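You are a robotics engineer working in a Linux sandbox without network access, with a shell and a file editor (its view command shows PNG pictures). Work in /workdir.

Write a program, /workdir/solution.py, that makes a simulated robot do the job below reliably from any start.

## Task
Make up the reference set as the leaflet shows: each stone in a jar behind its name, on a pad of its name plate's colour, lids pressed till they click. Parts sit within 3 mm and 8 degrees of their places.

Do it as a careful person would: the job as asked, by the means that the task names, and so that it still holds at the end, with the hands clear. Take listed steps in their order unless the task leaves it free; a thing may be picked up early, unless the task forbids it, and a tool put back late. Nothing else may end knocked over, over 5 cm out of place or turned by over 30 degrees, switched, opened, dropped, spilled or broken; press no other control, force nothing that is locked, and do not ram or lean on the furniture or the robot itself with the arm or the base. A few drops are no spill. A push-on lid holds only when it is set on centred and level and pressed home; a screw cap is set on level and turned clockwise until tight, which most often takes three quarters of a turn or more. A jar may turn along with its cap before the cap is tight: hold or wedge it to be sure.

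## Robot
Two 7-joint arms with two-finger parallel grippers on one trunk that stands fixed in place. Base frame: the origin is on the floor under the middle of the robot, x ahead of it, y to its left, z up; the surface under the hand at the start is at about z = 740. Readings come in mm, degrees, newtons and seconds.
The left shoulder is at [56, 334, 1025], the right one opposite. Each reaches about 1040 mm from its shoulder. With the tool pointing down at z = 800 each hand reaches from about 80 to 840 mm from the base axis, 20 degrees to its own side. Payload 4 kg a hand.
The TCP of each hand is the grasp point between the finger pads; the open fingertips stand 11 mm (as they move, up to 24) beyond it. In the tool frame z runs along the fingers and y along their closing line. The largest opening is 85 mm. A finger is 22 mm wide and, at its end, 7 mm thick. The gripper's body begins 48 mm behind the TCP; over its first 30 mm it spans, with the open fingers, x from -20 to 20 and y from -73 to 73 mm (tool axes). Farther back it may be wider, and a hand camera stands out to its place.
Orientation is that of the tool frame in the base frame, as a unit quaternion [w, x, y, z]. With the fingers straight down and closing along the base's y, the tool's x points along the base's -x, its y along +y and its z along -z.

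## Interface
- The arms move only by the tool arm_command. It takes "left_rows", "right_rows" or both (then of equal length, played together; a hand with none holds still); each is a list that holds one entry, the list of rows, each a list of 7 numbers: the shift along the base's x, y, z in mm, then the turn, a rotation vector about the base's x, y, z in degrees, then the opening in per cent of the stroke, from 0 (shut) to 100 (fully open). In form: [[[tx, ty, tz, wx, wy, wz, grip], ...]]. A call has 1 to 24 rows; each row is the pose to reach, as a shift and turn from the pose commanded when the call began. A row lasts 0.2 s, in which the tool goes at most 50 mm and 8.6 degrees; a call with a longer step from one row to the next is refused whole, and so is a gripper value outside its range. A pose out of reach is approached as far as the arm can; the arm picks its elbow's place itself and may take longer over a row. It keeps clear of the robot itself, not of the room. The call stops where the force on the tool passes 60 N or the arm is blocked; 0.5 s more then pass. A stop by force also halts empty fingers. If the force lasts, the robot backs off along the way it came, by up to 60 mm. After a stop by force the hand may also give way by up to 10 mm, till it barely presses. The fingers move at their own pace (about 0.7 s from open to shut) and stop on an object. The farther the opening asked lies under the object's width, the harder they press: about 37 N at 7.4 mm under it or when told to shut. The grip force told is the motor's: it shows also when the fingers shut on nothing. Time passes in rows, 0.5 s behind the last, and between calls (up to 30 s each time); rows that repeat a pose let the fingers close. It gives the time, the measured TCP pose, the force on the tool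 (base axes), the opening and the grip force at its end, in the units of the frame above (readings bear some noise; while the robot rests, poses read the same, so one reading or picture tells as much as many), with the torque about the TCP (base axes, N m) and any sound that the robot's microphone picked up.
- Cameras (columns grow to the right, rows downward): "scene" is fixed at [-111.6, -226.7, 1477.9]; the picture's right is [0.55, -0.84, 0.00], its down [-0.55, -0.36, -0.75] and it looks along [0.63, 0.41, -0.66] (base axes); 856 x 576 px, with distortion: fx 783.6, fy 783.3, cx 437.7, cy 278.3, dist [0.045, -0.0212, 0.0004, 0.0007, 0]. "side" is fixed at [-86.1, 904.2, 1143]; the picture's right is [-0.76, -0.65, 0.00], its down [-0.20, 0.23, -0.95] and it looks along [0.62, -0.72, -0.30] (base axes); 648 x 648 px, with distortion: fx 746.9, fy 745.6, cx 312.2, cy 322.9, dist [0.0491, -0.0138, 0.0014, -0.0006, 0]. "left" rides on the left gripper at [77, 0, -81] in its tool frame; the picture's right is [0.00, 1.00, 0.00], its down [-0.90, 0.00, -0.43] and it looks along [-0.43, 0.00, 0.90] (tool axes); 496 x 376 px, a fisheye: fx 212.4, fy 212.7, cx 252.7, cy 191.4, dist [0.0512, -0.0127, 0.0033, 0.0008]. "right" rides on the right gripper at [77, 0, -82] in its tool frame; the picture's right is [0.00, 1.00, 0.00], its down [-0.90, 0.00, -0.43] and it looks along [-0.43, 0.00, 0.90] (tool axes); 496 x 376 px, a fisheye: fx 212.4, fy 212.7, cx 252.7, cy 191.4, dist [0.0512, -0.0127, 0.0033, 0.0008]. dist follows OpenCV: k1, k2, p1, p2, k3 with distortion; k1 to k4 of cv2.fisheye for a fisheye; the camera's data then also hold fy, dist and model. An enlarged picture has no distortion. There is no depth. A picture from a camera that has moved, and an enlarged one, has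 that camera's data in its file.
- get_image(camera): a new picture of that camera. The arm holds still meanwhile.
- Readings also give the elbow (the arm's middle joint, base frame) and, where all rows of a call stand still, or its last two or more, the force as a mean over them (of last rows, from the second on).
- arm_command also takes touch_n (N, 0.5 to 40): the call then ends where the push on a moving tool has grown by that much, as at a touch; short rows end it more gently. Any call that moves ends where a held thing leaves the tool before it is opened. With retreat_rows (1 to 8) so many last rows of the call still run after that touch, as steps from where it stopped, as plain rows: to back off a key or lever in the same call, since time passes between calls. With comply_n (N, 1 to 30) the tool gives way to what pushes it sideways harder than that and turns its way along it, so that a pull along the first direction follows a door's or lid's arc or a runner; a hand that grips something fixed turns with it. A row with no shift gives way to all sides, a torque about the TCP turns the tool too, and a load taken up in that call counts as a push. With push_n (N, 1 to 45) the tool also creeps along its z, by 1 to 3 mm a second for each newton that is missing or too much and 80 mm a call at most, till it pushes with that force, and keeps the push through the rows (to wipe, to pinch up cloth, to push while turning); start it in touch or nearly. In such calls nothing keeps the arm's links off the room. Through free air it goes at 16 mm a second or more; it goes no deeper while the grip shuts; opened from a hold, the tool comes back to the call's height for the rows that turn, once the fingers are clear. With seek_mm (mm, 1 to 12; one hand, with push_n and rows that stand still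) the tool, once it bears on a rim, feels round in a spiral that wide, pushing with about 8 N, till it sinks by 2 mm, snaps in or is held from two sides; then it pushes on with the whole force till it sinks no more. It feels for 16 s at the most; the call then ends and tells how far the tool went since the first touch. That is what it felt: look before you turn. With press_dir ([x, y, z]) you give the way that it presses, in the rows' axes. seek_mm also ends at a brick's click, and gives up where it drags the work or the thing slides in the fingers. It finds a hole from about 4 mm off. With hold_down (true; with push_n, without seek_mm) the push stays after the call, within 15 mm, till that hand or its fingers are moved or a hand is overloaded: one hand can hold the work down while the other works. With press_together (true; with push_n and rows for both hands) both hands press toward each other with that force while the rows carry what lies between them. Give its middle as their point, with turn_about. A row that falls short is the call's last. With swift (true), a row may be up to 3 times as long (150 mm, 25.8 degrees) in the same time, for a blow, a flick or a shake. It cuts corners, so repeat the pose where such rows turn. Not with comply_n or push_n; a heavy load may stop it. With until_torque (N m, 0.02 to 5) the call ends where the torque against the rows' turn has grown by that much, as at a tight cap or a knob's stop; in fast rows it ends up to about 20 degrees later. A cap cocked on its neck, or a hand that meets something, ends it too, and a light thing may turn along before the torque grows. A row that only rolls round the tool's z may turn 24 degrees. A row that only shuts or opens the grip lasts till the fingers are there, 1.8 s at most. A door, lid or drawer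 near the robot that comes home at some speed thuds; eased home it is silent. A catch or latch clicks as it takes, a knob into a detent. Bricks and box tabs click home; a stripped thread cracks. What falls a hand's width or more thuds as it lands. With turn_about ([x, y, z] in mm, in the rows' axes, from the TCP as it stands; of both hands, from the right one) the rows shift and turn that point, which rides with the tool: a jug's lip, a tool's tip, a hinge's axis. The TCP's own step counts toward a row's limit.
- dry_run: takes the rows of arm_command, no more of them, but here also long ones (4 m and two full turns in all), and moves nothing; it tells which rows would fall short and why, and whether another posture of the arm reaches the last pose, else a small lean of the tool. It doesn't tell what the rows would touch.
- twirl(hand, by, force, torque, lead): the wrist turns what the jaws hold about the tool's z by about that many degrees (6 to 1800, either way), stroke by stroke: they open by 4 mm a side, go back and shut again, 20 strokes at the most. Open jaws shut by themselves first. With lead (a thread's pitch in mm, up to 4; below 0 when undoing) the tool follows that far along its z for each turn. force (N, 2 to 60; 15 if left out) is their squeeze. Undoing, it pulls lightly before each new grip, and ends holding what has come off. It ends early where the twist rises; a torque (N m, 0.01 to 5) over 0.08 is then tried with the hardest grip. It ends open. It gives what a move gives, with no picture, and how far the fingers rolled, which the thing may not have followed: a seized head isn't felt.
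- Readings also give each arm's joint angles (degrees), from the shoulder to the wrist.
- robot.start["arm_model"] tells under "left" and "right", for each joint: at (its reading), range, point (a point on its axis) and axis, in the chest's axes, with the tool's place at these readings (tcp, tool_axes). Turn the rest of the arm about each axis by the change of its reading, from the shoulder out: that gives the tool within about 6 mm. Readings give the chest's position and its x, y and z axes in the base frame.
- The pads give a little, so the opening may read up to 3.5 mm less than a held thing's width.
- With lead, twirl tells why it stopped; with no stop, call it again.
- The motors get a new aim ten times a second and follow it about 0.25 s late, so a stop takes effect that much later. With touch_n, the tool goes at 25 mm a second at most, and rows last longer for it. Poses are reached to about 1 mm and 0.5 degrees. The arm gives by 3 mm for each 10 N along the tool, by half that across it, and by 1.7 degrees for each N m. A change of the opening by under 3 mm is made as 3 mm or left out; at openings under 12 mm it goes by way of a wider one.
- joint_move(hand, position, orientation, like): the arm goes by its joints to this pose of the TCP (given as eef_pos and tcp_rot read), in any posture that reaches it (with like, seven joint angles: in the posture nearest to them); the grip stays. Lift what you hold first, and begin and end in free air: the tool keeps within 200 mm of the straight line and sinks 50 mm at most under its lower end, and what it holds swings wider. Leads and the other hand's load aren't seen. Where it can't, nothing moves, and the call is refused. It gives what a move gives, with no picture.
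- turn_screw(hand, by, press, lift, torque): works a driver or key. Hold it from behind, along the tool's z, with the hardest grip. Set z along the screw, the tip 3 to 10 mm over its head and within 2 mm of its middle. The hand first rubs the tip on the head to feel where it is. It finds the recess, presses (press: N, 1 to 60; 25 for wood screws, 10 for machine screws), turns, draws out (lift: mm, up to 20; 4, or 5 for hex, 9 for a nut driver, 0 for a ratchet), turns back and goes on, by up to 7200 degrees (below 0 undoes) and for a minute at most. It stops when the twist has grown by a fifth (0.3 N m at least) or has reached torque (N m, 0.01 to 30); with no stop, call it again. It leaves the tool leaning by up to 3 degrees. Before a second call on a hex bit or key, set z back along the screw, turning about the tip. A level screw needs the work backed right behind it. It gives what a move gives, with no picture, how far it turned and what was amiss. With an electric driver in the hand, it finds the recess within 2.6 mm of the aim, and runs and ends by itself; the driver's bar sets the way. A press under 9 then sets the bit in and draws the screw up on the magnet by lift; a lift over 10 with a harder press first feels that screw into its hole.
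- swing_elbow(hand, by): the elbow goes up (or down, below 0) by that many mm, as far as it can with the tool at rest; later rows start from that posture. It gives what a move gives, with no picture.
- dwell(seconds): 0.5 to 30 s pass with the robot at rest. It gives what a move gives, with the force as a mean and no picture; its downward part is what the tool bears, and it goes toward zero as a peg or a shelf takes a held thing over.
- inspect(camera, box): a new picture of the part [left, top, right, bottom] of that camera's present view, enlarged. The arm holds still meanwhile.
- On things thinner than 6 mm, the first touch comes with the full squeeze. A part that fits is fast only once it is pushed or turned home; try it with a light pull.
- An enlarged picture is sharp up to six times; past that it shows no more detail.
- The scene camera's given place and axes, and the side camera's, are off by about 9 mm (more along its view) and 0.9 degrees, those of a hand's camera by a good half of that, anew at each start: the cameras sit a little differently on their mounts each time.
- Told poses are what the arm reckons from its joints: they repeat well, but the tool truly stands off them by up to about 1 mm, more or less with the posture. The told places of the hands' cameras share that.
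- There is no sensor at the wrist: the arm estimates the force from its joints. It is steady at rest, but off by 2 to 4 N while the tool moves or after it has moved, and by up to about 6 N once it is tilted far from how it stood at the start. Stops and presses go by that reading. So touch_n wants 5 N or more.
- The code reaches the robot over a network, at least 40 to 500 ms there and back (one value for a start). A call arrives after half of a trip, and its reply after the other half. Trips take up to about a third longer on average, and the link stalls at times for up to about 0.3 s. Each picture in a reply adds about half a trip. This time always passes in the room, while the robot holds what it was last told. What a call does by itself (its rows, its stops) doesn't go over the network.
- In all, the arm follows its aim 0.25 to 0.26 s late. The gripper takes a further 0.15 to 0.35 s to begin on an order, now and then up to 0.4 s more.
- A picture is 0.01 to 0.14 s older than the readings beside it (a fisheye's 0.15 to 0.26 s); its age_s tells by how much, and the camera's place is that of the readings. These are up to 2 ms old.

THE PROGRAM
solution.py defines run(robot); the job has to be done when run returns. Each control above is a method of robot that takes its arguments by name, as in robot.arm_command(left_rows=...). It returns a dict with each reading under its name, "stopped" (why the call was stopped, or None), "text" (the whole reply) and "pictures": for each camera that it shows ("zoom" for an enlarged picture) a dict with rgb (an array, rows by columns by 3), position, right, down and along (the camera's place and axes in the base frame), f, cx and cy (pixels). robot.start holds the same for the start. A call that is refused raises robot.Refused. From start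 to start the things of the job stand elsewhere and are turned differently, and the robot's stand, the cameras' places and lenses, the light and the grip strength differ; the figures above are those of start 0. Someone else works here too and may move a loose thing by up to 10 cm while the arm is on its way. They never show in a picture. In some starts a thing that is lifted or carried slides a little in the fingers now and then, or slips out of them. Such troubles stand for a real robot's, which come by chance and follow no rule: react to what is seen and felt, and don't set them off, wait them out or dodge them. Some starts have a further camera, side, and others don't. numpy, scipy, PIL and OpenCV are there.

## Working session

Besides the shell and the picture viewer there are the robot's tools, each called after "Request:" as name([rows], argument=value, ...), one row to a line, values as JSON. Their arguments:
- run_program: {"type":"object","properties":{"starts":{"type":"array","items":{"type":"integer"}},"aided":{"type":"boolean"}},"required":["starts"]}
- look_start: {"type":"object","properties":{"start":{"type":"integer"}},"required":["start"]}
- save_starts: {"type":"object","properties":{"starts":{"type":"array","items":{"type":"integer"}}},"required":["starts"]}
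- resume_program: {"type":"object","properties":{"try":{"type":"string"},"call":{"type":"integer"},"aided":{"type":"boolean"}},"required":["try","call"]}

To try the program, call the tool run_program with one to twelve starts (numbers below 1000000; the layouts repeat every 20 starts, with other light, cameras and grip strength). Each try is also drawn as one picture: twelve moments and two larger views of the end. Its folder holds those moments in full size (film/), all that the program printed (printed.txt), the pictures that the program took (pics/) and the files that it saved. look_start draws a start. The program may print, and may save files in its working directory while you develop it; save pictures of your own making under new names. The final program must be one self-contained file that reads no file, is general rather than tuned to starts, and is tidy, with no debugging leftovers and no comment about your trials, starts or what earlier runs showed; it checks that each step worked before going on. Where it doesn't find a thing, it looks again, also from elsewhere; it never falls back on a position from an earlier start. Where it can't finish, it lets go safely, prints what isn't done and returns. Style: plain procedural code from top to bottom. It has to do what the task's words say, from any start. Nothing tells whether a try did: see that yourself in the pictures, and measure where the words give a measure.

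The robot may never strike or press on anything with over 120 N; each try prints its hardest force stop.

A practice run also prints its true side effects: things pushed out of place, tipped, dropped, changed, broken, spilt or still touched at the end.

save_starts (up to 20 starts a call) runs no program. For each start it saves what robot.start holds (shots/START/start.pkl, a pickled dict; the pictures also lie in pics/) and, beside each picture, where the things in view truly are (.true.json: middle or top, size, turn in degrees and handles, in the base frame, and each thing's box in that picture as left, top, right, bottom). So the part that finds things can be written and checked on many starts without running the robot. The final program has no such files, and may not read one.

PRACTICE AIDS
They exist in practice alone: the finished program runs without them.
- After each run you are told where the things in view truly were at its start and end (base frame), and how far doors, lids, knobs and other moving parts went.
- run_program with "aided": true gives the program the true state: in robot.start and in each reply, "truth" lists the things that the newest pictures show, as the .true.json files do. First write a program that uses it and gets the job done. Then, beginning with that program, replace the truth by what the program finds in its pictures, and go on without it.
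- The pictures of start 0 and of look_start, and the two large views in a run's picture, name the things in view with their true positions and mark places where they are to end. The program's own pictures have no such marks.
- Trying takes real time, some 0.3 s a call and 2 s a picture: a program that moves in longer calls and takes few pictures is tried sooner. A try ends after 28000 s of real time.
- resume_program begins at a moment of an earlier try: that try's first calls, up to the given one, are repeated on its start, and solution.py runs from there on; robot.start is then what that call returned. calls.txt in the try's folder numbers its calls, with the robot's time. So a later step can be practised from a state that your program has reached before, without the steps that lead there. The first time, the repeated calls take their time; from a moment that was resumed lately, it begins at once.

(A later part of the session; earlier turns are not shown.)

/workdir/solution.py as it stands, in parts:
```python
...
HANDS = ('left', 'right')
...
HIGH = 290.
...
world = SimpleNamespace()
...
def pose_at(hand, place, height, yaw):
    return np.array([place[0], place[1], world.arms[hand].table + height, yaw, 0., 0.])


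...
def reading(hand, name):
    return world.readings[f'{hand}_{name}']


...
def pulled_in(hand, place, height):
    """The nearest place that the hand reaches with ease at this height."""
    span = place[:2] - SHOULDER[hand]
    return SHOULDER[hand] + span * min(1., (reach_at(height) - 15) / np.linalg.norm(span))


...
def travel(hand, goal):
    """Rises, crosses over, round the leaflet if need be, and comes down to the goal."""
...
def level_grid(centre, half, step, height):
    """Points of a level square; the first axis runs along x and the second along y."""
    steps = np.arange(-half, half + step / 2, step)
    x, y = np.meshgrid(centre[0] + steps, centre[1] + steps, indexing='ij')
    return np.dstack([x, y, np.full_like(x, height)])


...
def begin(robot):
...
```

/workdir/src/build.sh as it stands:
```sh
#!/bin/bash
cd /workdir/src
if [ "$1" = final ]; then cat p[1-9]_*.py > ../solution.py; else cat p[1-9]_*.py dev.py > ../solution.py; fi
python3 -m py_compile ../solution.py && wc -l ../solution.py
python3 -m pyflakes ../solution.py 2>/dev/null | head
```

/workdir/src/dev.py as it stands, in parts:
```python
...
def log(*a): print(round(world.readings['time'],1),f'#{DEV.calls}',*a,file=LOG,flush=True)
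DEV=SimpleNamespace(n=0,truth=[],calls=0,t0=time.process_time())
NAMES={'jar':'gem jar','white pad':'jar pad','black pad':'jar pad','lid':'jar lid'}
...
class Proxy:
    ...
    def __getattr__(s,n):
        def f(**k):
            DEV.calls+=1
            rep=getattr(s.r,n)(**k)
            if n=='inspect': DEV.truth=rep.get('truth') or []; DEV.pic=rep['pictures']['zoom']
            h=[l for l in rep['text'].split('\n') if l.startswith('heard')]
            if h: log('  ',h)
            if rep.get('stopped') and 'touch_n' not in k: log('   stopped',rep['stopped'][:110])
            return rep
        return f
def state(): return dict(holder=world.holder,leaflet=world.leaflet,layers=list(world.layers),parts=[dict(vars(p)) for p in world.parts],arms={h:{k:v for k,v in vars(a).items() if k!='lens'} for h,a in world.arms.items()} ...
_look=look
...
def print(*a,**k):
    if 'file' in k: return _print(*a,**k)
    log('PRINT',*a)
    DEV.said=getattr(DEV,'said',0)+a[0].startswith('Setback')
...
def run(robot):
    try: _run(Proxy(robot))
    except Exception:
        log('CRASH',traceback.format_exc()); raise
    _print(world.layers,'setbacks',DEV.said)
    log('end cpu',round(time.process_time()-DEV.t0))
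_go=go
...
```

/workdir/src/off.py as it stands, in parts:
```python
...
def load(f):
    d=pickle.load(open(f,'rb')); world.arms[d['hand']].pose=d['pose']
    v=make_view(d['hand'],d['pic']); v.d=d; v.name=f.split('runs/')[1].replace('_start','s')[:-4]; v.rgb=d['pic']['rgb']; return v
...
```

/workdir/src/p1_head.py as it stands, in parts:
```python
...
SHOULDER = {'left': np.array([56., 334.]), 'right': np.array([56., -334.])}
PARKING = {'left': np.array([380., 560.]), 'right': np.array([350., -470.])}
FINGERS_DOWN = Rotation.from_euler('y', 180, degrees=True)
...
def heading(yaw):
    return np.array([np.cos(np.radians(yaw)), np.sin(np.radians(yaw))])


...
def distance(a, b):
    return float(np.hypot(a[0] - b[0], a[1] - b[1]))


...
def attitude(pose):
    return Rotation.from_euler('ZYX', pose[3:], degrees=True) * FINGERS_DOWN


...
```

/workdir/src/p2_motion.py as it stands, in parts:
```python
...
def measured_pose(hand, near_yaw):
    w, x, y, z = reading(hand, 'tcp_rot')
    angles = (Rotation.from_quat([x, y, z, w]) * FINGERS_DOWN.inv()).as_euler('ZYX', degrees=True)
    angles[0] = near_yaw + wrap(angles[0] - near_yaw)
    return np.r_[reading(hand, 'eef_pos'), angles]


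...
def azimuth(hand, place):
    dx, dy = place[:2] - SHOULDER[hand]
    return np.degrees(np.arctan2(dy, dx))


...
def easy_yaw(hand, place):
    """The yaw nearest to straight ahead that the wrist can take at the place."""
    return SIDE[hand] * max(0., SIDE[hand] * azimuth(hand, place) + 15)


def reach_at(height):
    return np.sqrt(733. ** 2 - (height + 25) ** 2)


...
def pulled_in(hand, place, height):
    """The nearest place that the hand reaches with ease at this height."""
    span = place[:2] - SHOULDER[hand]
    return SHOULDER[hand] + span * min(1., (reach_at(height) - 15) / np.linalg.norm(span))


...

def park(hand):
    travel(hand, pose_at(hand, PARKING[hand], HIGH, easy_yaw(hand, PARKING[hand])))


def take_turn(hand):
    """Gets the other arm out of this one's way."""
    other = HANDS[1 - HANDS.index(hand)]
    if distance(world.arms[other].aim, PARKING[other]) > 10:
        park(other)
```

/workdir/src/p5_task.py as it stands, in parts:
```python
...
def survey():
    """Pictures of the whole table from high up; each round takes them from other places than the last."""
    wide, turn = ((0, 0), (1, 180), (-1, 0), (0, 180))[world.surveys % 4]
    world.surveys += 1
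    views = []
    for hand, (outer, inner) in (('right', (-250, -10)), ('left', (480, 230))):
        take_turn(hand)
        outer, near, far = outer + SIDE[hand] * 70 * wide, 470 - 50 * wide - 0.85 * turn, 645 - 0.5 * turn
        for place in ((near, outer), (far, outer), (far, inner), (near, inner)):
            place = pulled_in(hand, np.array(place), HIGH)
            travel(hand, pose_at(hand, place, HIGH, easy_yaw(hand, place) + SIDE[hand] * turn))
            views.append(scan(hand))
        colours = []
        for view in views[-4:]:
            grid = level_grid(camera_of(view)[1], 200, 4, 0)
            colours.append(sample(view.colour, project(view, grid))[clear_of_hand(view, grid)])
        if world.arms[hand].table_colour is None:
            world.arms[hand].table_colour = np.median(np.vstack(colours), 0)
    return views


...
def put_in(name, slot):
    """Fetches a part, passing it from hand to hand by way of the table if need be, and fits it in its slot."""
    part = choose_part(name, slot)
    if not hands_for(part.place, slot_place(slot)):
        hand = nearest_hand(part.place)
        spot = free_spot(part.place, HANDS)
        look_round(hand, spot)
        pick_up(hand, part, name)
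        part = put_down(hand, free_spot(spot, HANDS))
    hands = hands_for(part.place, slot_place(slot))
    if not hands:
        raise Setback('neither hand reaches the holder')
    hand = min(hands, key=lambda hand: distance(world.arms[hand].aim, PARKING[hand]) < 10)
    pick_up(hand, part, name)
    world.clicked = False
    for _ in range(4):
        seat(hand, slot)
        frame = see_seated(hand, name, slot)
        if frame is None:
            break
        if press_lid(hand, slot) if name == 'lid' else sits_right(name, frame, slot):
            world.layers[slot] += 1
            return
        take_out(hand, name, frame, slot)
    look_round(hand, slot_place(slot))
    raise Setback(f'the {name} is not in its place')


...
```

```bash
cd /workdir; ls runs/013_start15/v18[4-9]* runs/013_start15/v19*; python3 - <<'E'
import pickle,glob,numpy as np
np.set_printoptions(suppress=True,precision=1)
for f in sorted(glob.glob('runs/013_start15/v18[3-9]*')+glob.glob('runs/013_start15/v19*')):
    d=pickle.load(open(f,'rb')); print(f[-18:],d['call'],d['hand'],d['state']['arms'][d['hand']]['pose'],d['state']['arms'][d['hand']]['aim'])
print(d['state']['leaflet'])
d=pickle.load(open('shots/0/start.pkl','rb'))
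m=d['arm_model']['left']; print(m.keys() if hasattr(m,'keys') else m); print(str(m)[:900])
E
```

```text
runs/013_start15/v184_pick_up.pkl
runs/013_start15/v185_examine.pkl
runs/013_start15/v186_survey.pkl
runs/013_start15/v187_survey.pkl
runs/013_start15/v188_survey.pkl
runs/013_start15/v189_survey.pkl
runs/013_start15/v190_survey.pkl
runs/013_start15/v191_survey.pkl
runs/013_start15/v192_survey.pkl
runs/013_start15/v193_survey.pkl
runs/013_start15/v194_survey.pkl
runs/013_start15/v195_survey.pkl
runs/013_start15/v196_survey.pkl
runs/013_start15/v197_survey.pkl
runs/013_start15/v198_survey.pkl
runs/013_start15/v199_survey.pkl
15/v183_survey.pkl 622 left [ 266.8  230.3 1028.9  179.8    0.1    0.1] [ 267.   230.1 1029.2  180.     0.     0. ]
5/v184_pick_up.pkl 626 right [ 698.9 -222.7  949.   -40.2   -0.1   -0.3] [ 698.9 -223.3  949.4  -40.    -0.    -0.1]
5/v185_examine.pkl 629 right [ 639.6 -174.8  829.5  -39.9    0.1   -0. ] [ 639.6 -174.6  829.5  -40.     0.    -0. ]
15/v186_survey.pkl 632 right [ 519.8 -180.3 1029.4   -0.1   -0.2    0. ] [ 520.  -180.1 1029.5   -0.    -0.     0. ]
15/v187_survey.pkl 634 right [ 645.1 -179.7 1029.5   -0.2   -0.1    0. ] [ 645.  -179.9 1029.5   -0.3   -0.     0. ]
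15/v188_survey.pkl 639 right [ 316.5 -250.2 1029.9 -180.5    0.     0.5] [ 316.9 -250.  1029.7 -180.1    0.     0.1]
15/v189_survey.pkl 641 right [ 554.8 -250.  1029.4 -185.8   -0.3    0.2] [ 555.  -250.  1029.7 -185.5   -0.1    0. ]
15/v190_survey.pkl 646 right [ 470.  -249.8 1030.6   -3.8   -0.    -0.1] [ 470.  -250.  1029.9   -3.6   -0.    -0. ]
15/v191_survey.pkl 648 right [ 644.4 -250.  1029.8   -7.1    0.3   -0.1] [ 644.9 -250.  1029.9   -6.9    0.1   -0. ]
15/v192_survey.pkl 654 right [ 267.  -319.8 1029.8 -191.3   -0.3    0.5] [ 267.  -320.  1029.6 -191.2   -0.1    0.1]
15/v193_survey.pkl 656 right [ 554.4 -320.4 1029.4 -193.4    0.     0.2] [ 554.9 -320.1 1029.6 -193.4    0.     0. ]
15/v194_survey.pkl 658 right [ 554.7  -10.  1029.7 -180.    -0.1    0.1] [ 554.9  -10.  1029.6 -180.    -0.     0. ]
15/v195_survey.pkl 660 right [ 266.8  -10.4 1029.4 -180.1   -0.1    0.1] [ 267.   -10.1 1029.6 -180.    -0.     0. ]
15/v196_survey.pkl 664 left [ 267.3  550.3 1029.6  240.7    0.1    0.1] [ 267.1  550.1 1029.4  240.7    0.     0. ]
15/v197_survey.pkl 666 left [ 554.7  549.6 1029.8  218.5   -0.4   -0. ] [ 554.9  549.9 1029.5  218.4   -0.1   -0. ]
15/v198_survey.pkl 668 left [ 554.6  229.7 1029.5  183.4   -0.1   -0.1] [ 554.9  229.9 1029.5  183.3   -0.    -0. ]
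15/v199_survey.pkl 670 left [ 266.9  230.5 1029.5  180.1    0.    -0.2] [ 267.   230.1 1029.5  180.     0.    -0. ]
[732.6 169.    8. ]
dict_keys(['at', 'range', 'point', 'axis', 'slides', 'tcp', 'tool_axes'])
{'at': [-42.51, 25.79, -71.65, 86.58, 24.51, 85.14, 150.52], 'range': [[-175.0, 175.0], [-126.0, 126.0], [-175.0, 175.0], [2.0, 145.0], [-175.0, 175.0], [-117.0, 117.0], [-175.0, 175.0]], 'point': [[60.0, 330.0, -128.4], [56.4, 334.0, 0.0], [119.5, 400.5, 189.4], [184.4, 457.2, 381.5], [362.6, 350.0, 366.8], [454.5, 297.9, 358.0], [454.6, 297.7, 190.5]], 'axis': [[0.0, 0.0, -1.0], [-0.6757, 0.7372, 0.0], [0.3208, 0.294, 0.9004], [0.4172, 0.8095, -0.413], [0.8679, -0.4897, -0.0831], [0.4914, 0.8709, 0.0005], [0.0016, -0.0004, -1.0]], 'slides': [False, False, False, False, False, False, False], 'tcp': [454.9, 297.7, 48.5], 'tool_axes': [[-1.0, -0.0007, -0.0016], [-0.0007, 1.0, -0.0004], [0.0016, -0.0004, -1.0]]}
```

```bash
cd /workdir/src; cat >> dev.py <<'E'
def restore(robot,f):
    begin(Proxy(robot) if 'left' in robot.start.get('pictures',{}) and 'right' in robot.start['pictures'] else Lensed(robot))
    s=pickle.load(open(f,'rb'))['state']
    world.holder,world.leaflet,world.layers=s['holder'],s['leaflet'],s['layers']; world.parts=[SimpleNamespace(**p) for p in s['parts']]
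    for h in HANDS: vars(world.arms[h]).update(s['arms'][h])
    if s.get('chart') is not None: world.chart=SimpleNamespace(grid=level_grid((600,100),700,4,0),table=np.unpackbits(s['chart'])[:351*351].reshape(351,351)>0)
def Lensed(robot):
    p=Proxy(robot); r=robot.dwell(seconds=.5); p.start=dict(r); p.start['pictures']={h:robot.get_image(camera=h)['pictures'][h] for h in HANDS}; return p
E
sed -i "s/return dict(holder=world.holder,/return dict(chart=world.chart and np.packbits(world.chart.table),holder=world.holder,/" dev.py; ./build.sh; cat >> ../solution.py <<'E'
def run(robot):
    restore(robot,'/workdir/runs/013_start15/v187_survey.pkl')
    log(reading('right','joint angles'),reading('right','elbow'),reading('left','joint angles'),reading('left','elbow'),reading('left','eef_pos'))
    place=pulled_in('right',np.array([645.,-10]),HIGH)
    travel('right',pose_at('right',place,HIGH,0))
E
```

```text
1300 ../solution.py
```

Request:
resume_program(try="013_start15", call=634, aided=true)

```text
start 15: the program crashed; ended at 1050 s after 5 calls; force stops 1, the hardest at 60 N; side effects: none; picture: runs/015_start15/film.png
truly, at the start (base frame, mm): jar holder middle [408.0, 165.0, 752.0], turned 91.0 degrees; gem jar middle [425.0, 376.0, 751.0], turned 155.0 degrees; jar pad middle [510.0, 305.0, 751.0], turned -53.0 degrees; jade stone middle [553.0, -113.0, 746.0], turned -133.0 degrees; gem jar middle [452.0, 460.0, 751.0], turned -125.0 degrees; jar pad middle [638.0, 229.0, 751.0], turned -94.0 degrees; amber stone middle [491.0, -34.0, 746.0], turned -118.0 degrees; gem jar middle [619.0, 370.0, 751.0], turned -118.0 degrees; jar pad middle [537.0, 176.0, 751.0], turned -75.0 degrees; lapis stone middle [660.0, 36.0, 745.0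], turned -34.0 degrees; gem jar middle [544.0, 495.0, 751.0], turned -70.0 degrees; jar pad middle [640.0, 152.0, 751.0], turned -77.0 degrees; agate stone middle [498.0, -96.0, 746.0], turned 55.0 degrees; jar lid middle [416.0, -64.0, 752.0], turned -105.0 degrees; jar lid middle [639.0, -174.0, 752.0], turned -1.0 degrees; jar lid middle [615.0, -100.0, 752.0], turned -56.0 degrees
truly, at the end (base frame, mm): jar holder middle [412.0, 166.0, 752.0], turned 91.0 degrees; gem jar middle [401.0, 199.0, 767.0], turned -172.0 degrees; jar pad middle [510.0, 305.0, 751.0], turned -53.0 degrees; jade stone middle [553.0, -113.0, 746.0], turned -133.0 degrees; gem jar middle [400.0, 266.0, 767.0], turned -151.0 degrees; jar pad middle [638.0, 229.0, 751.0], turned -94.0 degrees; amber stone middle [491.0, -34.0, 746.0], turned -118.0 degrees; gem jar middle [416.0, 125.0, 789.0], turned 175.0 degrees; jar pad middle [537.0, 176.0, 751.0], turned -75.0 degrees; lapis stone middle [660.0, 36.0, 745.0], turned -34.0 degrees; gem jar middle [402.0, 133.0, 767.0], turned 127.0 degrees; jar pad middle [640.0, 152.0, 751.0], turned -77.0 degrees; agate stone middle [498.0, -96.0, 746.0], turned 55.0 degrees; jar lid middle [416.0, -64.0, 752.0], turned -105.0 degrees; jar lid middle [639.0, -174.0, 752.0], turned -1.0 degrees; jar lid middle [615.0, -100.0, 752.0], turned -56.0 degrees
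Traceback (most recent call last):
  File "solution.py", line 1305, in run
    travel('right',pose_at('right',place,HIGH,0))
    ~~~~~~^^^^^^^^^^^^^^^^^^^^^^^^^^^^^^^^^^^^^^^
  File "solution.py", line 307, in travel
    go(hand, pose)
    ~~^^^^^^^^^^^^
  File "solution.py", line 1290, in go
    try: _go(hand,goal)
         ~~~^^^^^^^^^^^
  File "solution.py", line 185, in go
    raise Setback(f'the {hand} hand fell short')
<run_path>.Setback: the right hand fell short
```

```bash
cd /workdir; cut -c1-900 runs/015_start15/log.txt
```

```text
1047.4 #0 [171.1, -57.9, 100.2, 46.7, 59.7, 104.7, 141.0] [410.8, -371.9, 1254.1] [-18.4, 13.2, 22.1, 95.2, -5.1, 72.8, 171.6] [151.9, 367.0, 1434.1] [379.6, 560.0, 1029.5]
1050.0 #2    GO FAILED right [ 622.77  -22.23 1029.56    0.      0.      0.  ] [ 640.1  -140.   1030.6    -0.69   -0.34    0.69] [175.2, -61.7, 90.2, 45.0, 68.8, 108.7, 135.5] ['right hand out of reach, approached as far as the arm can: row 1 (row 1: joint 1 at its end (1 is at the shoulder); short by 29.0 mm and 0.0 degrees)', "right joints allow a turn about the tool's z of: [310.0, -40.0]", 'stops so far: 1, the hardest at 60 N']
```

```bash
cd /workdir/src; python3 - <<'E'
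s=open('p1_head.py').read()
s=s.replace("PARKING = {'left': np.array([380., 560.]), 'right': np.array([350., -470.])}","PARKING = {'left': np.array([450., 560.]), 'right': np.array([480., -480.])}")
open('p1_head.py','w').write(s)
s=open('p2_motion.py').read()
s=s.replace('''    """The nearest place that the hand reaches with ease at this height."""
    span = place[:2] - SHOULDER[hand]
    return SHOULDER[hand] + span * min(1., (reach_at(height) - 15) / np.linalg.norm(span))
''','''    """The nearest place that the hand reaches with ease at this height: neither at full stretch nor cramped."""
    radius = np.clip(distance(place, SHOULDER[hand]), 170 + 0.8 * height, reach_at(height) - 15)
    return SHOULDER[hand] + radius * heading(azimuth(hand, place))
''')
s=s.replace('''def park(hand):
    travel(hand, pose_at(hand, PARKING[hand], HIGH, easy_yaw(hand, PARKING[hand])))
''','''def wound_up(hand):
    """Tells if the shoulder has swung round into a posture from which it soon meets its limits."""
    angles = reading(hand, 'joint angles')
    return abs(angles[0]) > 120 or angles[1] < 0


def park(hand):
    pose = pose_at(hand, PARKING[hand], HIGH, easy_yaw(hand, PARKING[hand]))
    travel(hand, pose)
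    if wound_up(hand):
        world.readings.update(world.robot.joint_move(hand=hand, position=pose[:3].tolist(),
                                                     orientation=np.roll(attitude(pose).as_quat(), 1).tolist(),
                                                     like=list(world.robot.start[f'{hand}_joint angles'])))
        world.arms[hand].aim = world.arms[hand].pose = measured_pose(hand, pose[3])
''')
s=s.replace('''    """Gets the other arm out of this one's way."""
    other = HANDS[1 - HANDS.index(hand)]
    if distance(world.arms[other].aim, PARKING[other]) > 10:
        park(other)
''','''    """Gets the other arm out of this one's way, and this one into an easy posture."""
    other = HANDS[1 - HANDS.index(hand)]
    if not parked(other):
        park(other)
    if wound_up(hand):
        park(hand)
''')
s=s.replace("def take_turn(hand):",'''def parked(hand):
    return distance(world.arms[hand].aim, PARKING[hand]) < 10


def take_turn(hand):''')
open('p2_motion.py','w').write(s)
s=open('p5_task.py').read()
s=s.replace("min(hands, key=lambda hand: distance(world.arms[hand].aim, PARKING[hand]) < 10)","min(hands, key=parked)")
s=s.replace("470 - 50 * wide - 0.85 * turn, 645 - 0.5 * turn","470 - 0.5 * turn, 645 - 0.5 * turn")
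open('p5_task.py','w').write(s)
s=open('dev.py').read()
s=s.replace("            h=[l for l in rep['text']","""            for a in HANDS:
                if a+'_joint angles' in rep: DEV.J[a].append(rep[a+'_joint angles'])
            if n=='joint_move': log('JOINT MOVE',k,rep['text'][-200:])
            h=[l for l in rep['text']""").replace("calls=0,t0","J={h:[] for h in HANDS},calls=0,t0").replace("    log('end cpu'","    log('joints',*[(np.min(DEV.J[h],0),np.max(DEV.J[h],0)) for h in HANDS])\n    log('end cpu'")
open('dev.py','w').write(s)
E
./build.sh; cat >> ../solution.py <<'E'
def run(robot):
    restore(robot,'/workdir/runs/013_start15/v187_survey.pkl')
    world.robot.start['right_joint angles']=[3.8, 33.7, -34.9, 74.2, 19.0, 77.8, 141.9]
    take_turn('right'); log(reading('right','joint angles'),world.arms['right'].pose)
    place=pulled_in('right',np.array([645.,-10]),HIGH)
    travel('right',pose_at('right',place,HIGH,0)); log(reading('right','joint angles'),world.arms['right'].pose)
E
```

```text
1322 ../solution.py
```

Request:
resume_program(try="013_start15", call=634, aided=true)

```text
start 15: the program ran to its end; ended at 1063 s after 8 calls; force stops 0; side effects: none; picture: runs/016_start15/film.png
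truly, at the start (base frame, mm): jar holder middle [408.0, 165.0, 752.0], turned 91.0 degrees; gem jar middle [425.0, 376.0, 751.0], turned 155.0 degrees; jar pad middle [510.0, 305.0, 751.0], turned -53.0 degrees; jade stone middle [553.0, -113.0, 746.0], turned -133.0 degrees; gem jar middle [452.0, 460.0, 751.0], turned -125.0 degrees; jar pad middle [638.0, 229.0, 751.0], turned -94.0 degrees; amber stone middle [491.0, -34.0, 746.0], turned -118.0 degrees; gem jar middle [619.0, 370.0, 751.0], turned -118.0 degrees; jar pad middle [537.0, 176.0, 751.0], turned -75.0 degrees; lapis stone middle [660.0, 36.0, 745.0], turned -34.0 degrees; gem jar middle [544.0, 495.0, 751.0], turned -70.0 degrees; jar pad middle [640.0, 152.0, 751.0], turned -77.0 degrees; agate stone middle [498.0, -96.0, 746.0], turned 55.0 degrees; jar lid middle [416.0, -64.0, 752.0], turned -105.0 degrees; jar lid middle [639.0, -174.0, 752.0], turned -1.0 degrees; jar lid middle [615.0, -100.0, 752.0], turned -56.0 degrees
truly, at the end (base frame, mm): jar holder middle [412.0, 166.0, 752.0], turned 91.0 degrees; gem jar middle [401.0, 199.0, 767.0], turned -172.0 degrees; jar pad middle [510.0, 305.0, 751.0], turned -53.0 degrees; jade stone middle [553.0, -113.0, 746.0], turned -133.0 degrees; gem jar middle [400.0, 266.0, 767.0], turned -151.0 degrees; jar pad middle [638.0, 229.0, 751.0], turned -94.0 degrees; amber stone middle [491.0, -34.0, 746.0], turned -118.0 degrees; gem jar middle [416.0, 125.0, 789.0], turned 175.0 degrees; jar pad middle [537.0, 176.0, 751.0], turned -75.0 degrees; lapis stone middle [660.0, 36.0, 745.0], turned -34.0 degrees; gem jar middle [402.0, 133.0, 767.0], turned 127.0 degrees; jar pad middle [640.0, 152.0, 751.0], turned -77.0 degrees; agate stone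 middle [498.0, -96.0, 746.0], turned 55.0 degrees; jar lid middle [416.0, -64.0, 752.0], turned -105.0 degrees; jar lid middle [639.0, -174.0, 752.0], turned -1.0 degrees; jar lid middle [615.0, -100.0, 752.0], turned -56.0 degrees
```

```bash
cd /workdir; cut -c1-600 runs/016_start15/log.txt; src/build.sh
```

```text
1051.8 #3 JOINT MOVE {'hand': 'right', 'position': [480.0, -480.0, 1029.56], 'orientation': [5.855668181450607e-17, 0.292376838346748, 0.9563031864416011, -1.79029179613084e-17], 'like': [3.8, 33.7, -34.9, 74.2, 19.0, 77.8, 141.9]} .1, 85.3, 2.5, 74.8, 163.5]
right_elbow: [189.1, -392.9, 1420.0]
chest position: [0.1, 0.1, 1024.8]
chest axes: [[1.0, 0.0, 0.0], [0.0, 1.0, 0.0], [0.0, 0.0, 1.0]]
stops so far: 1, the hardest at 60 N
1058.7 #3 [-23.8, 20.0, -6.1, 85.3, 2.5, 74.8, 163.5] [ 480.1  -480.1  1029.    -34.08   -0.21   -0.3 ]
1063.3 #5 [24.6, 53.2, -17.9, 27.0, 14.3, 100.9, 147.1] [ 622.4   -22.   1029.9     0.      0.11    0.23]
1322 ../solution.py
```

Request:
run_program(starts=[0,1,3,15,17,19], aided=true)

```text
start 0: the program ran to its end; ended at 1358 s after 538 calls; force stops 0; side effects: none; picture: runs/017_start0/film.png
truly, at the start (base frame, mm): jar holder middle [422.0, 216.0, 752.0], turned -122.0 degrees; gem jar middle [441.0, 443.0, 751.0], turned -95.0 degrees; jar pad middle [577.0, 220.0, 751.0], turned 5.0 degrees; jade stone middle [525.0, -59.0, 746.0], turned -58.0 degrees; gem jar middle [469.0, 545.0, 751.0], turned -93.0 degrees; jar pad middle [615.0, 357.0, 751.0], turned -90.0 degrees; amber stone middle [584.0, 145.0, 746.0], turned 90.0 degrees; gem jar middle [514.0, 413.0, 751.0], turned -88.0 degrees; jar pad middle [640.0, 138.0, 751.0], turned -22.0 degrees; lapis stone middle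 [430.0, 38.0, 745.0], turned -47.0 degrees; gem jar middle [577.0, 540.0, 751.0], turned -103.0 degrees; jar pad middle [573.0, 298.0, 751.0], turned -121.0 degrees; agate stone middle [470.0, -31.0, 746.0], turned 6.0 degrees; jar lid middle [400.0, -41.0, 752.0], turned -128.0 degrees; jar lid middle [680.0, -113.0, 752.0], turned -65.0 degrees; jar lid middle [588.0, -79.0, 752.0], turned -84.0 degrees
truly, at the end (base frame, mm): jar holder middle [425.0, 214.0, 752.0], turned -120.0 degrees; gem jar middle [451.0, 238.0, 767.0], turned -95.0 degrees; jar pad middle [577.0, 220.0, 751.0], turned 5.0 degrees; jade stone middle [525.0, -59.0, 746.0], turned -58.0 degrees; gem jar middle [416.0, 180.0, 767.0], turned -110.0 degrees; jar pad middle [615.0, 357.0, 751.0], turned -90.0 degrees; amber stone middle [584.0, 145.0, 746.0], turned 90.0 degrees; gem jar middle [484.0, 294.0, 767.0], turned -89.0 degrees; jar pad middle [640.0, 138.0, 751.0], turned -22.0 degrees; lapis stone middle [430.0, 38.0, 745.0], turned -47.0 degrees; gem jar middle [384.0, 123.0, 767.0], turned -97.0 degrees; jar pad middle [573.0, 298.0, 751.0], turned -121.0 degrees; agate stone middle [470.0, -31.0, 746.0], turned 6.0 degrees; jar lid middle [400.0, -41.0, 752.0], turned -128.0 degrees; jar lid middle [680.0, -113.0, 752.0], turned -65.0 degrees; jar lid middle [588.0, -79.0, 752.0], turned -84.0 degrees
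[1, 1, 0, 1] setbacks 9

start 1: the program ran to its end; ended at 795 s after 610 calls; force stops 0; side effects: none; picture: runs/017_start1/film.png
truly, at the start (base frame, mm): jar holder middle [494.0, 128.0, 752.0], turned 159.0 degrees; gem jar middle [456.0, 316.0, 751.0], turned -118.0 degrees; jar pad middle [599.0, 284.0, 751.0], turned -92.0 degrees; jade stone middle [633.0, -81.0, 746.0], turned -156.0 degrees; gem jar middle [549.0, 378.0, 751.0], turned -112.0 degrees; jar pad middle [681.0, 273.0, 751.0], turned 16.0 degrees; amber stone middle [424.0, -10.0, 746.0], turned -76.0 degrees; gem jar middle [624.0, 385.0, 751.0], turned -117.0 degrees; jar pad middle [698.0, 84.0, 751.0], turned -105.0 degrees; lapis stone middle [623.0, -38.0, 745.0], turned 151.0 degrees; gem jar middle [573.0, 501.0, 751.0], turned -97.0 degrees; jar pad middle [700.0, 139.0, 751.0], turned 15.0 degrees; agate stone middle [485.0, -40.0, 746.0], turned 38.0 degrees; jar lid middle [477.0, -155.0, 752.0], turned -113.0 degrees; jar lid middle [605.0, -163.0, 752.0], turned -75.0 degrees; jar lid middle [717.0, -100.0, 752.0], turned -110.0 degrees
truly, at the end (base frame, mm): jar holder middle [494.0, 128.0, 752.0], turned 159.0 degrees; gem jar middle [583.0, 83.0, 767.0], turned -119.0 degrees; jar pad middle [582.0, 83.0, 771.0], turned -82.0 degrees; jade stone middle [582.0, 84.0, 784.0], turned -21.0 degrees; gem jar middle [521.0, 107.0, 767.0], turned -119.0 degrees; jar pad middle [398.0, 153.0, 771.0], turned 14.0 degrees; amber stone middle [521.0, 107.0, 784.0], turned -21.0 degrees; gem jar middle [459.0, 130.0, 767.0], turned -128.0 degrees; jar pad middle [459.0, 130.0, 771.0], turned -83.0 degrees; lapis stone middle [459.0, 130.0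, 783.0], turned 145.0 degrees; gem jar middle [397.0, 154.0, 767.0], turned -118.0 degrees; jar pad middle [522.0, 107.0, 771.0], turned 11.0 degrees; agate stone middle [397.0, 154.0, 784.0], turned -21.0 degrees; jar lid middle [397.0, 154.0, 784.0], turned -114.0 degrees; jar lid middle [521.0, 107.0, 784.0], turned -75.0 degrees; jar lid middle [459.0, 130.0, 784.0], turned -82.0 degrees
[4, 4, 4, 4] setbacks 4

start 3: the program ran to its end; ended at 998 s after 639 calls; force stops 0; side effects: none; picture: runs/017_start3/film.png
truly, at the start (base frame, mm): jar holder middle [630.0, 209.0, 752.0], turned -90.0 degrees; gem jar middle [497.0, 328.0, 751.0], turned -64.0 degrees; jar pad middle [712.0, 291.0, 751.0], turned 101.0 degrees; jade stone middle [691.0, 24.0, 746.0], turned -119.0 degrees; gem jar middle [523.0, 496.0, 751.0], turned -111.0 degrees; jar pad middle [709.0, 405.0, 751.0], turned -77.0 degrees; amber stone middle [524.0, 179.0, 746.0], turned -75.0 degrees; gem jar middle [642.0, 434.0, 751.0], turned 152.0 degrees; jar pad middle [725.0, 149.0, 751.0], turned -91.0 degrees; lapis stone middle [648.0, -3.0, 745.0], turned -38.0 degrees; gem jar middle [727.0, 536.0, 751.0], turned -86.0 degrees; jar pad middle [720.0, 215.0, 751.0], turned -56.0 degrees; agate stone middle [528.0, 6.0, 746.0], turned -6.0 degrees; jar lid middle [472.0, 10.0, 752.0], turned -88.0 degrees; jar lid middle [606.0, -75.0, 752.0], turned 96.0 degrees; jar lid middle [715.0, -58.0, 752.0], turned -65.0 degrees
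truly, at the end (base frame, mm): jar holder middle [627.0, 205.0, 752.0], turned -90.0 degrees; gem jar middle [637.0, 238.0, 767.0], turned -48.0 degrees; jar pad middle [636.0, 304.0, 771.0], turned 113.0 degrees; jade stone middle [691.0, 24.0, 746.0], turned -119.0 degrees; gem jar middle [637.0, 172.0, 767.0], turned -111.0 degrees; jar pad middle [507.0, 342.0, 751.0], turned -96.0 degrees; amber stone middle [524.0, 179.0, 746.0], turned -75.0 degrees; gem jar middle [636.0, 304.0, 767.0], turned 153.0 degrees; jar pad middle [500.0, 270.0, 756.0], turned 178.0 degrees; lapis stone middle [648.0, -3.0, 745.0], turned -38.0 degrees; gem jar middle [638.0, 107.0, 767.0], turned -85.0 degrees; jar pad middle [637.0, 238.0, 771.0], turned -56.0 degrees; agate stone middle [528.0, 6.0, 746.0], turned -6.0 degrees; jar lid middle [472.0, 10.0, 752.0], turned -88.0 degrees; jar lid middle [606.0, -75.0, 752.0], turned 96.0 degrees; jar lid middle [715.0, -58.0, 752.0], turned -65.0 degrees
[2, 2, 1, 1] setbacks 17

start 15: the program ran to its end; ended at 730 s after 539 calls; force stops 0; side effects: none; picture: runs/017_start15/film.png
truly, at the start (base frame, mm): jar holder middle [408.0, 165.0, 752.0], turned 91.0 degrees; gem jar middle [425.0, 376.0, 751.0], turned 155.0 degrees; jar pad middle [510.0, 305.0, 751.0], turned -53.0 degrees; jade stone middle [553.0, -113.0, 746.0], turned -133.0 degrees; gem jar middle [452.0, 460.0, 751.0], turned -125.0 degrees; jar pad middle [638.0, 229.0, 751.0], turned -94.0 degrees; amber stone middle [491.0, -34.0, 746.0], turned -118.0 degrees; gem jar middle [619.0, 370.0, 751.0], turned -118.0 degrees; jar pad middle [537.0, 176.0, 751.0], turned -75.0 degrees; lapis stone middle [660.0, 36.0, 745.0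], turned -34.0 degrees; gem jar middle [544.0, 495.0, 751.0], turned -70.0 degrees; jar pad middle [640.0, 152.0, 751.0], turned -77.0 degrees; agate stone middle [498.0, -96.0, 746.0], turned 55.0 degrees; jar lid middle [416.0, -64.0, 752.0], turned -105.0 degrees; jar lid middle [639.0, -174.0, 752.0], turned -1.0 degrees; jar lid middle [615.0, -100.0, 752.0], turned -56.0 degrees
truly, at the end (base frame, mm): jar holder middle [408.0, 165.0, 752.0], turned 91.0 degrees; gem jar middle [399.0, 66.0, 767.0], turned 157.0 degrees; jar pad middle [399.0, 197.0, 771.0], turned -55.0 degrees; jade stone middle [399.0, 65.0, 784.0], turned -89.0 degrees; gem jar middle [398.0, 198.0, 767.0], turned -124.0 degrees; jar pad middle [397.0, 263.0, 771.0], turned -96.0 degrees; amber stone middle [399.0, 131.0, 784.0], turned -89.0 degrees; gem jar middle [399.0, 131.0, 767.0], turned -108.0 degrees; jar pad middle [399.0, 65.0, 771.0], turned -72.0 degrees; lapis stone middle [397.0, 197.0, 783.0], turned -35.0 degrees; gem jar middle [397.0, 263.0, 767.0], turned -70.0 degrees; jar pad middle [398.0, 131.0, 771.0], turned -100.0 degrees; agate stone middle [397.0, 263.0, 784.0], turned 91.0 degrees; jar lid middle [398.0, 198.0, 784.0], turned -105.0 degrees; jar lid middle [399.0, 66.0, 784.0], turned -20.0 degrees; jar lid middle [397.0, 263.0, 784.0], turned -55.0 degrees
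[4, 4, 4, 4] setbacks 5

start 17: the program ran to its end; ended at 770 s after 502 calls; force stops 0; side effects: none; picture: runs/017_start17/film.png
truly, at the start (base frame, mm): jar holder middle [465.0, 115.0, 752.0], turned 179.0 degrees; gem jar middle [558.0, 253.0, 751.0], turned -84.0 degrees; jar pad middle [659.0, 235.0, 751.0], turned 152.0 degrees; jade stone middle [609.0, 28.0, 746.0], turned -119.0 degrees; gem jar middle [533.0, 371.0, 751.0], turned -63.0 degrees; jar pad middle [654.0, 291.0, 751.0], turned -99.0 degrees; amber stone middle [510.0, -7.0, 746.0], turned -95.0 degrees; gem jar middle [658.0, 358.0, 751.0], turned -135.0 degrees; jar pad middle [651.0, 86.0, 751.0], turned -102.0 degrees; lapis stone middle [577.0, -46.0, 745.0], turned 47.0 degrees; gem jar middle [660.0, 489.0, 751.0], turned -58.0 degrees; jar pad middle [639.0, 146.0, 751.0], turned -109.0 degrees; agate stone middle [489.0, 29.0, 746.0], turned -5.0 degrees; jar lid middle [421.0, -82.0, 752.0], turned -120.0 degrees; jar lid middle [562.0, -151.0, 752.0], turned -65.0 degrees; jar lid middle [652.0, -76.0, 752.0], turned -108.0 degrees
truly, at the end (base frame, mm): jar holder middle [465.0, 115.0, 752.0], turned 179.0 degrees; gem jar middle [564.0, 103.0, 767.0], turned -85.0 degrees; jar pad middle [432.0, 105.0, 771.0], turned 151.0 degrees; jade stone middle [609.0, 28.0, 746.0], turned -119.0 degrees; gem jar middle [499.0, 104.0, 767.0], turned -64.0 degrees; jar pad middle [508.0, 231.0, 751.0], turned -96.0 degrees; amber stone middle [510.0, -7.0, 746.0], turned -95.0 degrees; gem jar middle [432.0, 105.0, 767.0], turned -135.0 degrees; jar pad middle [564.0, 103.0, 771.0], turned -101.0 degrees; lapis stone middle [577.0, -46.0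, 745.0], turned 47.0 degrees; gem jar middle [367.0, 107.0, 767.0], turned -89.0 degrees; jar pad middle [498.0, 104.0, 771.0], turned -108.0 degrees; agate stone middle [489.0, 29.0, 746.0], turned -5.0 degrees; jar lid middle [421.0, -82.0, 752.0], turned -120.0 degrees; jar lid middle [562.0, -151.0, 752.0], turned -65.0 degrees; jar lid middle [652.0, -76.0, 752.0], turned -108.0 degrees
[2, 2, 2, 1] setbacks 9

start 19: the program ran to its end; ended at 731 s after 455 calls; force stops 0; side effects: none; picture: runs/017_start19/film.png
truly, at the start (base frame, mm): jar holder middle [510.0, 141.0, 752.0], turned -88.0 degrees; gem jar middle [481.0, 334.0, 751.0], turned -100.0 degrees; jar pad middle [626.0, 172.0, 751.0], turned -107.0 degrees; jade stone middle [418.0, -58.0, 746.0], turned -113.0 degrees; gem jar middle [378.0, 382.0, 751.0], turned -53.0 degrees; jar pad middle [627.0, 257.0, 751.0], turned -106.0 degrees; amber stone middle [585.0, -88.0, 746.0], turned -95.0 degrees; gem jar middle [621.0, 329.0, 751.0], turned -84.0 degrees; jar pad middle [640.0, 54.0, 751.0], turned -9.0 degrees; lapis stone middle [549.0, -39.0, 745.0], turned -7.0 degrees; gem jar middle [556.0, 401.0, 751.0], turned -96.0 degrees; jar pad middle [628.0, 109.0, 751.0], turned -80.0 degrees; agate stone middle [496.0, -127.0, 746.0], turned -58.0 degrees; jar lid middle [381.0, -148.0, 752.0], turned -60.0 degrees; jar lid middle [471.0, -198.0, 752.0], turned -143.0 degrees; jar lid middle [649.0, -178.0, 752.0], turned -107.0 degrees
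truly, at the end (base frame, mm): jar holder middle [510.0, 141.0, 752.0], turned -88.0 degrees; gem jar middle [517.0, 241.0, 767.0], turned -99.0 degrees; jar pad middle [516.0, 241.0, 771.0], turned -104.0 degrees; jade stone middle [517.0, 241.0, 784.0], turned -88.0 degrees; gem jar middle [524.0, 42.0, 767.0], turned -52.0 degrees; jar pad middle [523.0, 42.0, 771.0], turned -107.0 degrees; amber stone middle [519.0, 175.0, 784.0], turned -89.0 degrees; gem jar middle [520.0, 174.0, 767.0], turned -73.0 degrees; jar pad middle [521.0, 108.0, 771.0], turned -7.0 degrees; lapis stone middle [520.0, 108.0, 783.0], turned -7.0 degrees; gem jar middle [521.0, 108.0, 767.0], turned -94.0 degrees; jar pad middle [519.0, 174.0, 771.0], turned -82.0 degrees; agate stone middle [524.0, 42.0, 784.0], turned -89.0 degrees; jar lid middle [521.0, 108.0, 784.0], turned -58.0 degrees; jar lid middle [524.0, 42.0, 784.0], turned -141.0 degrees; jar lid middle [520.0, 174.0, 784.0], turned -126.0 degrees
[4, 4, 4, 4] setbacks 0
```

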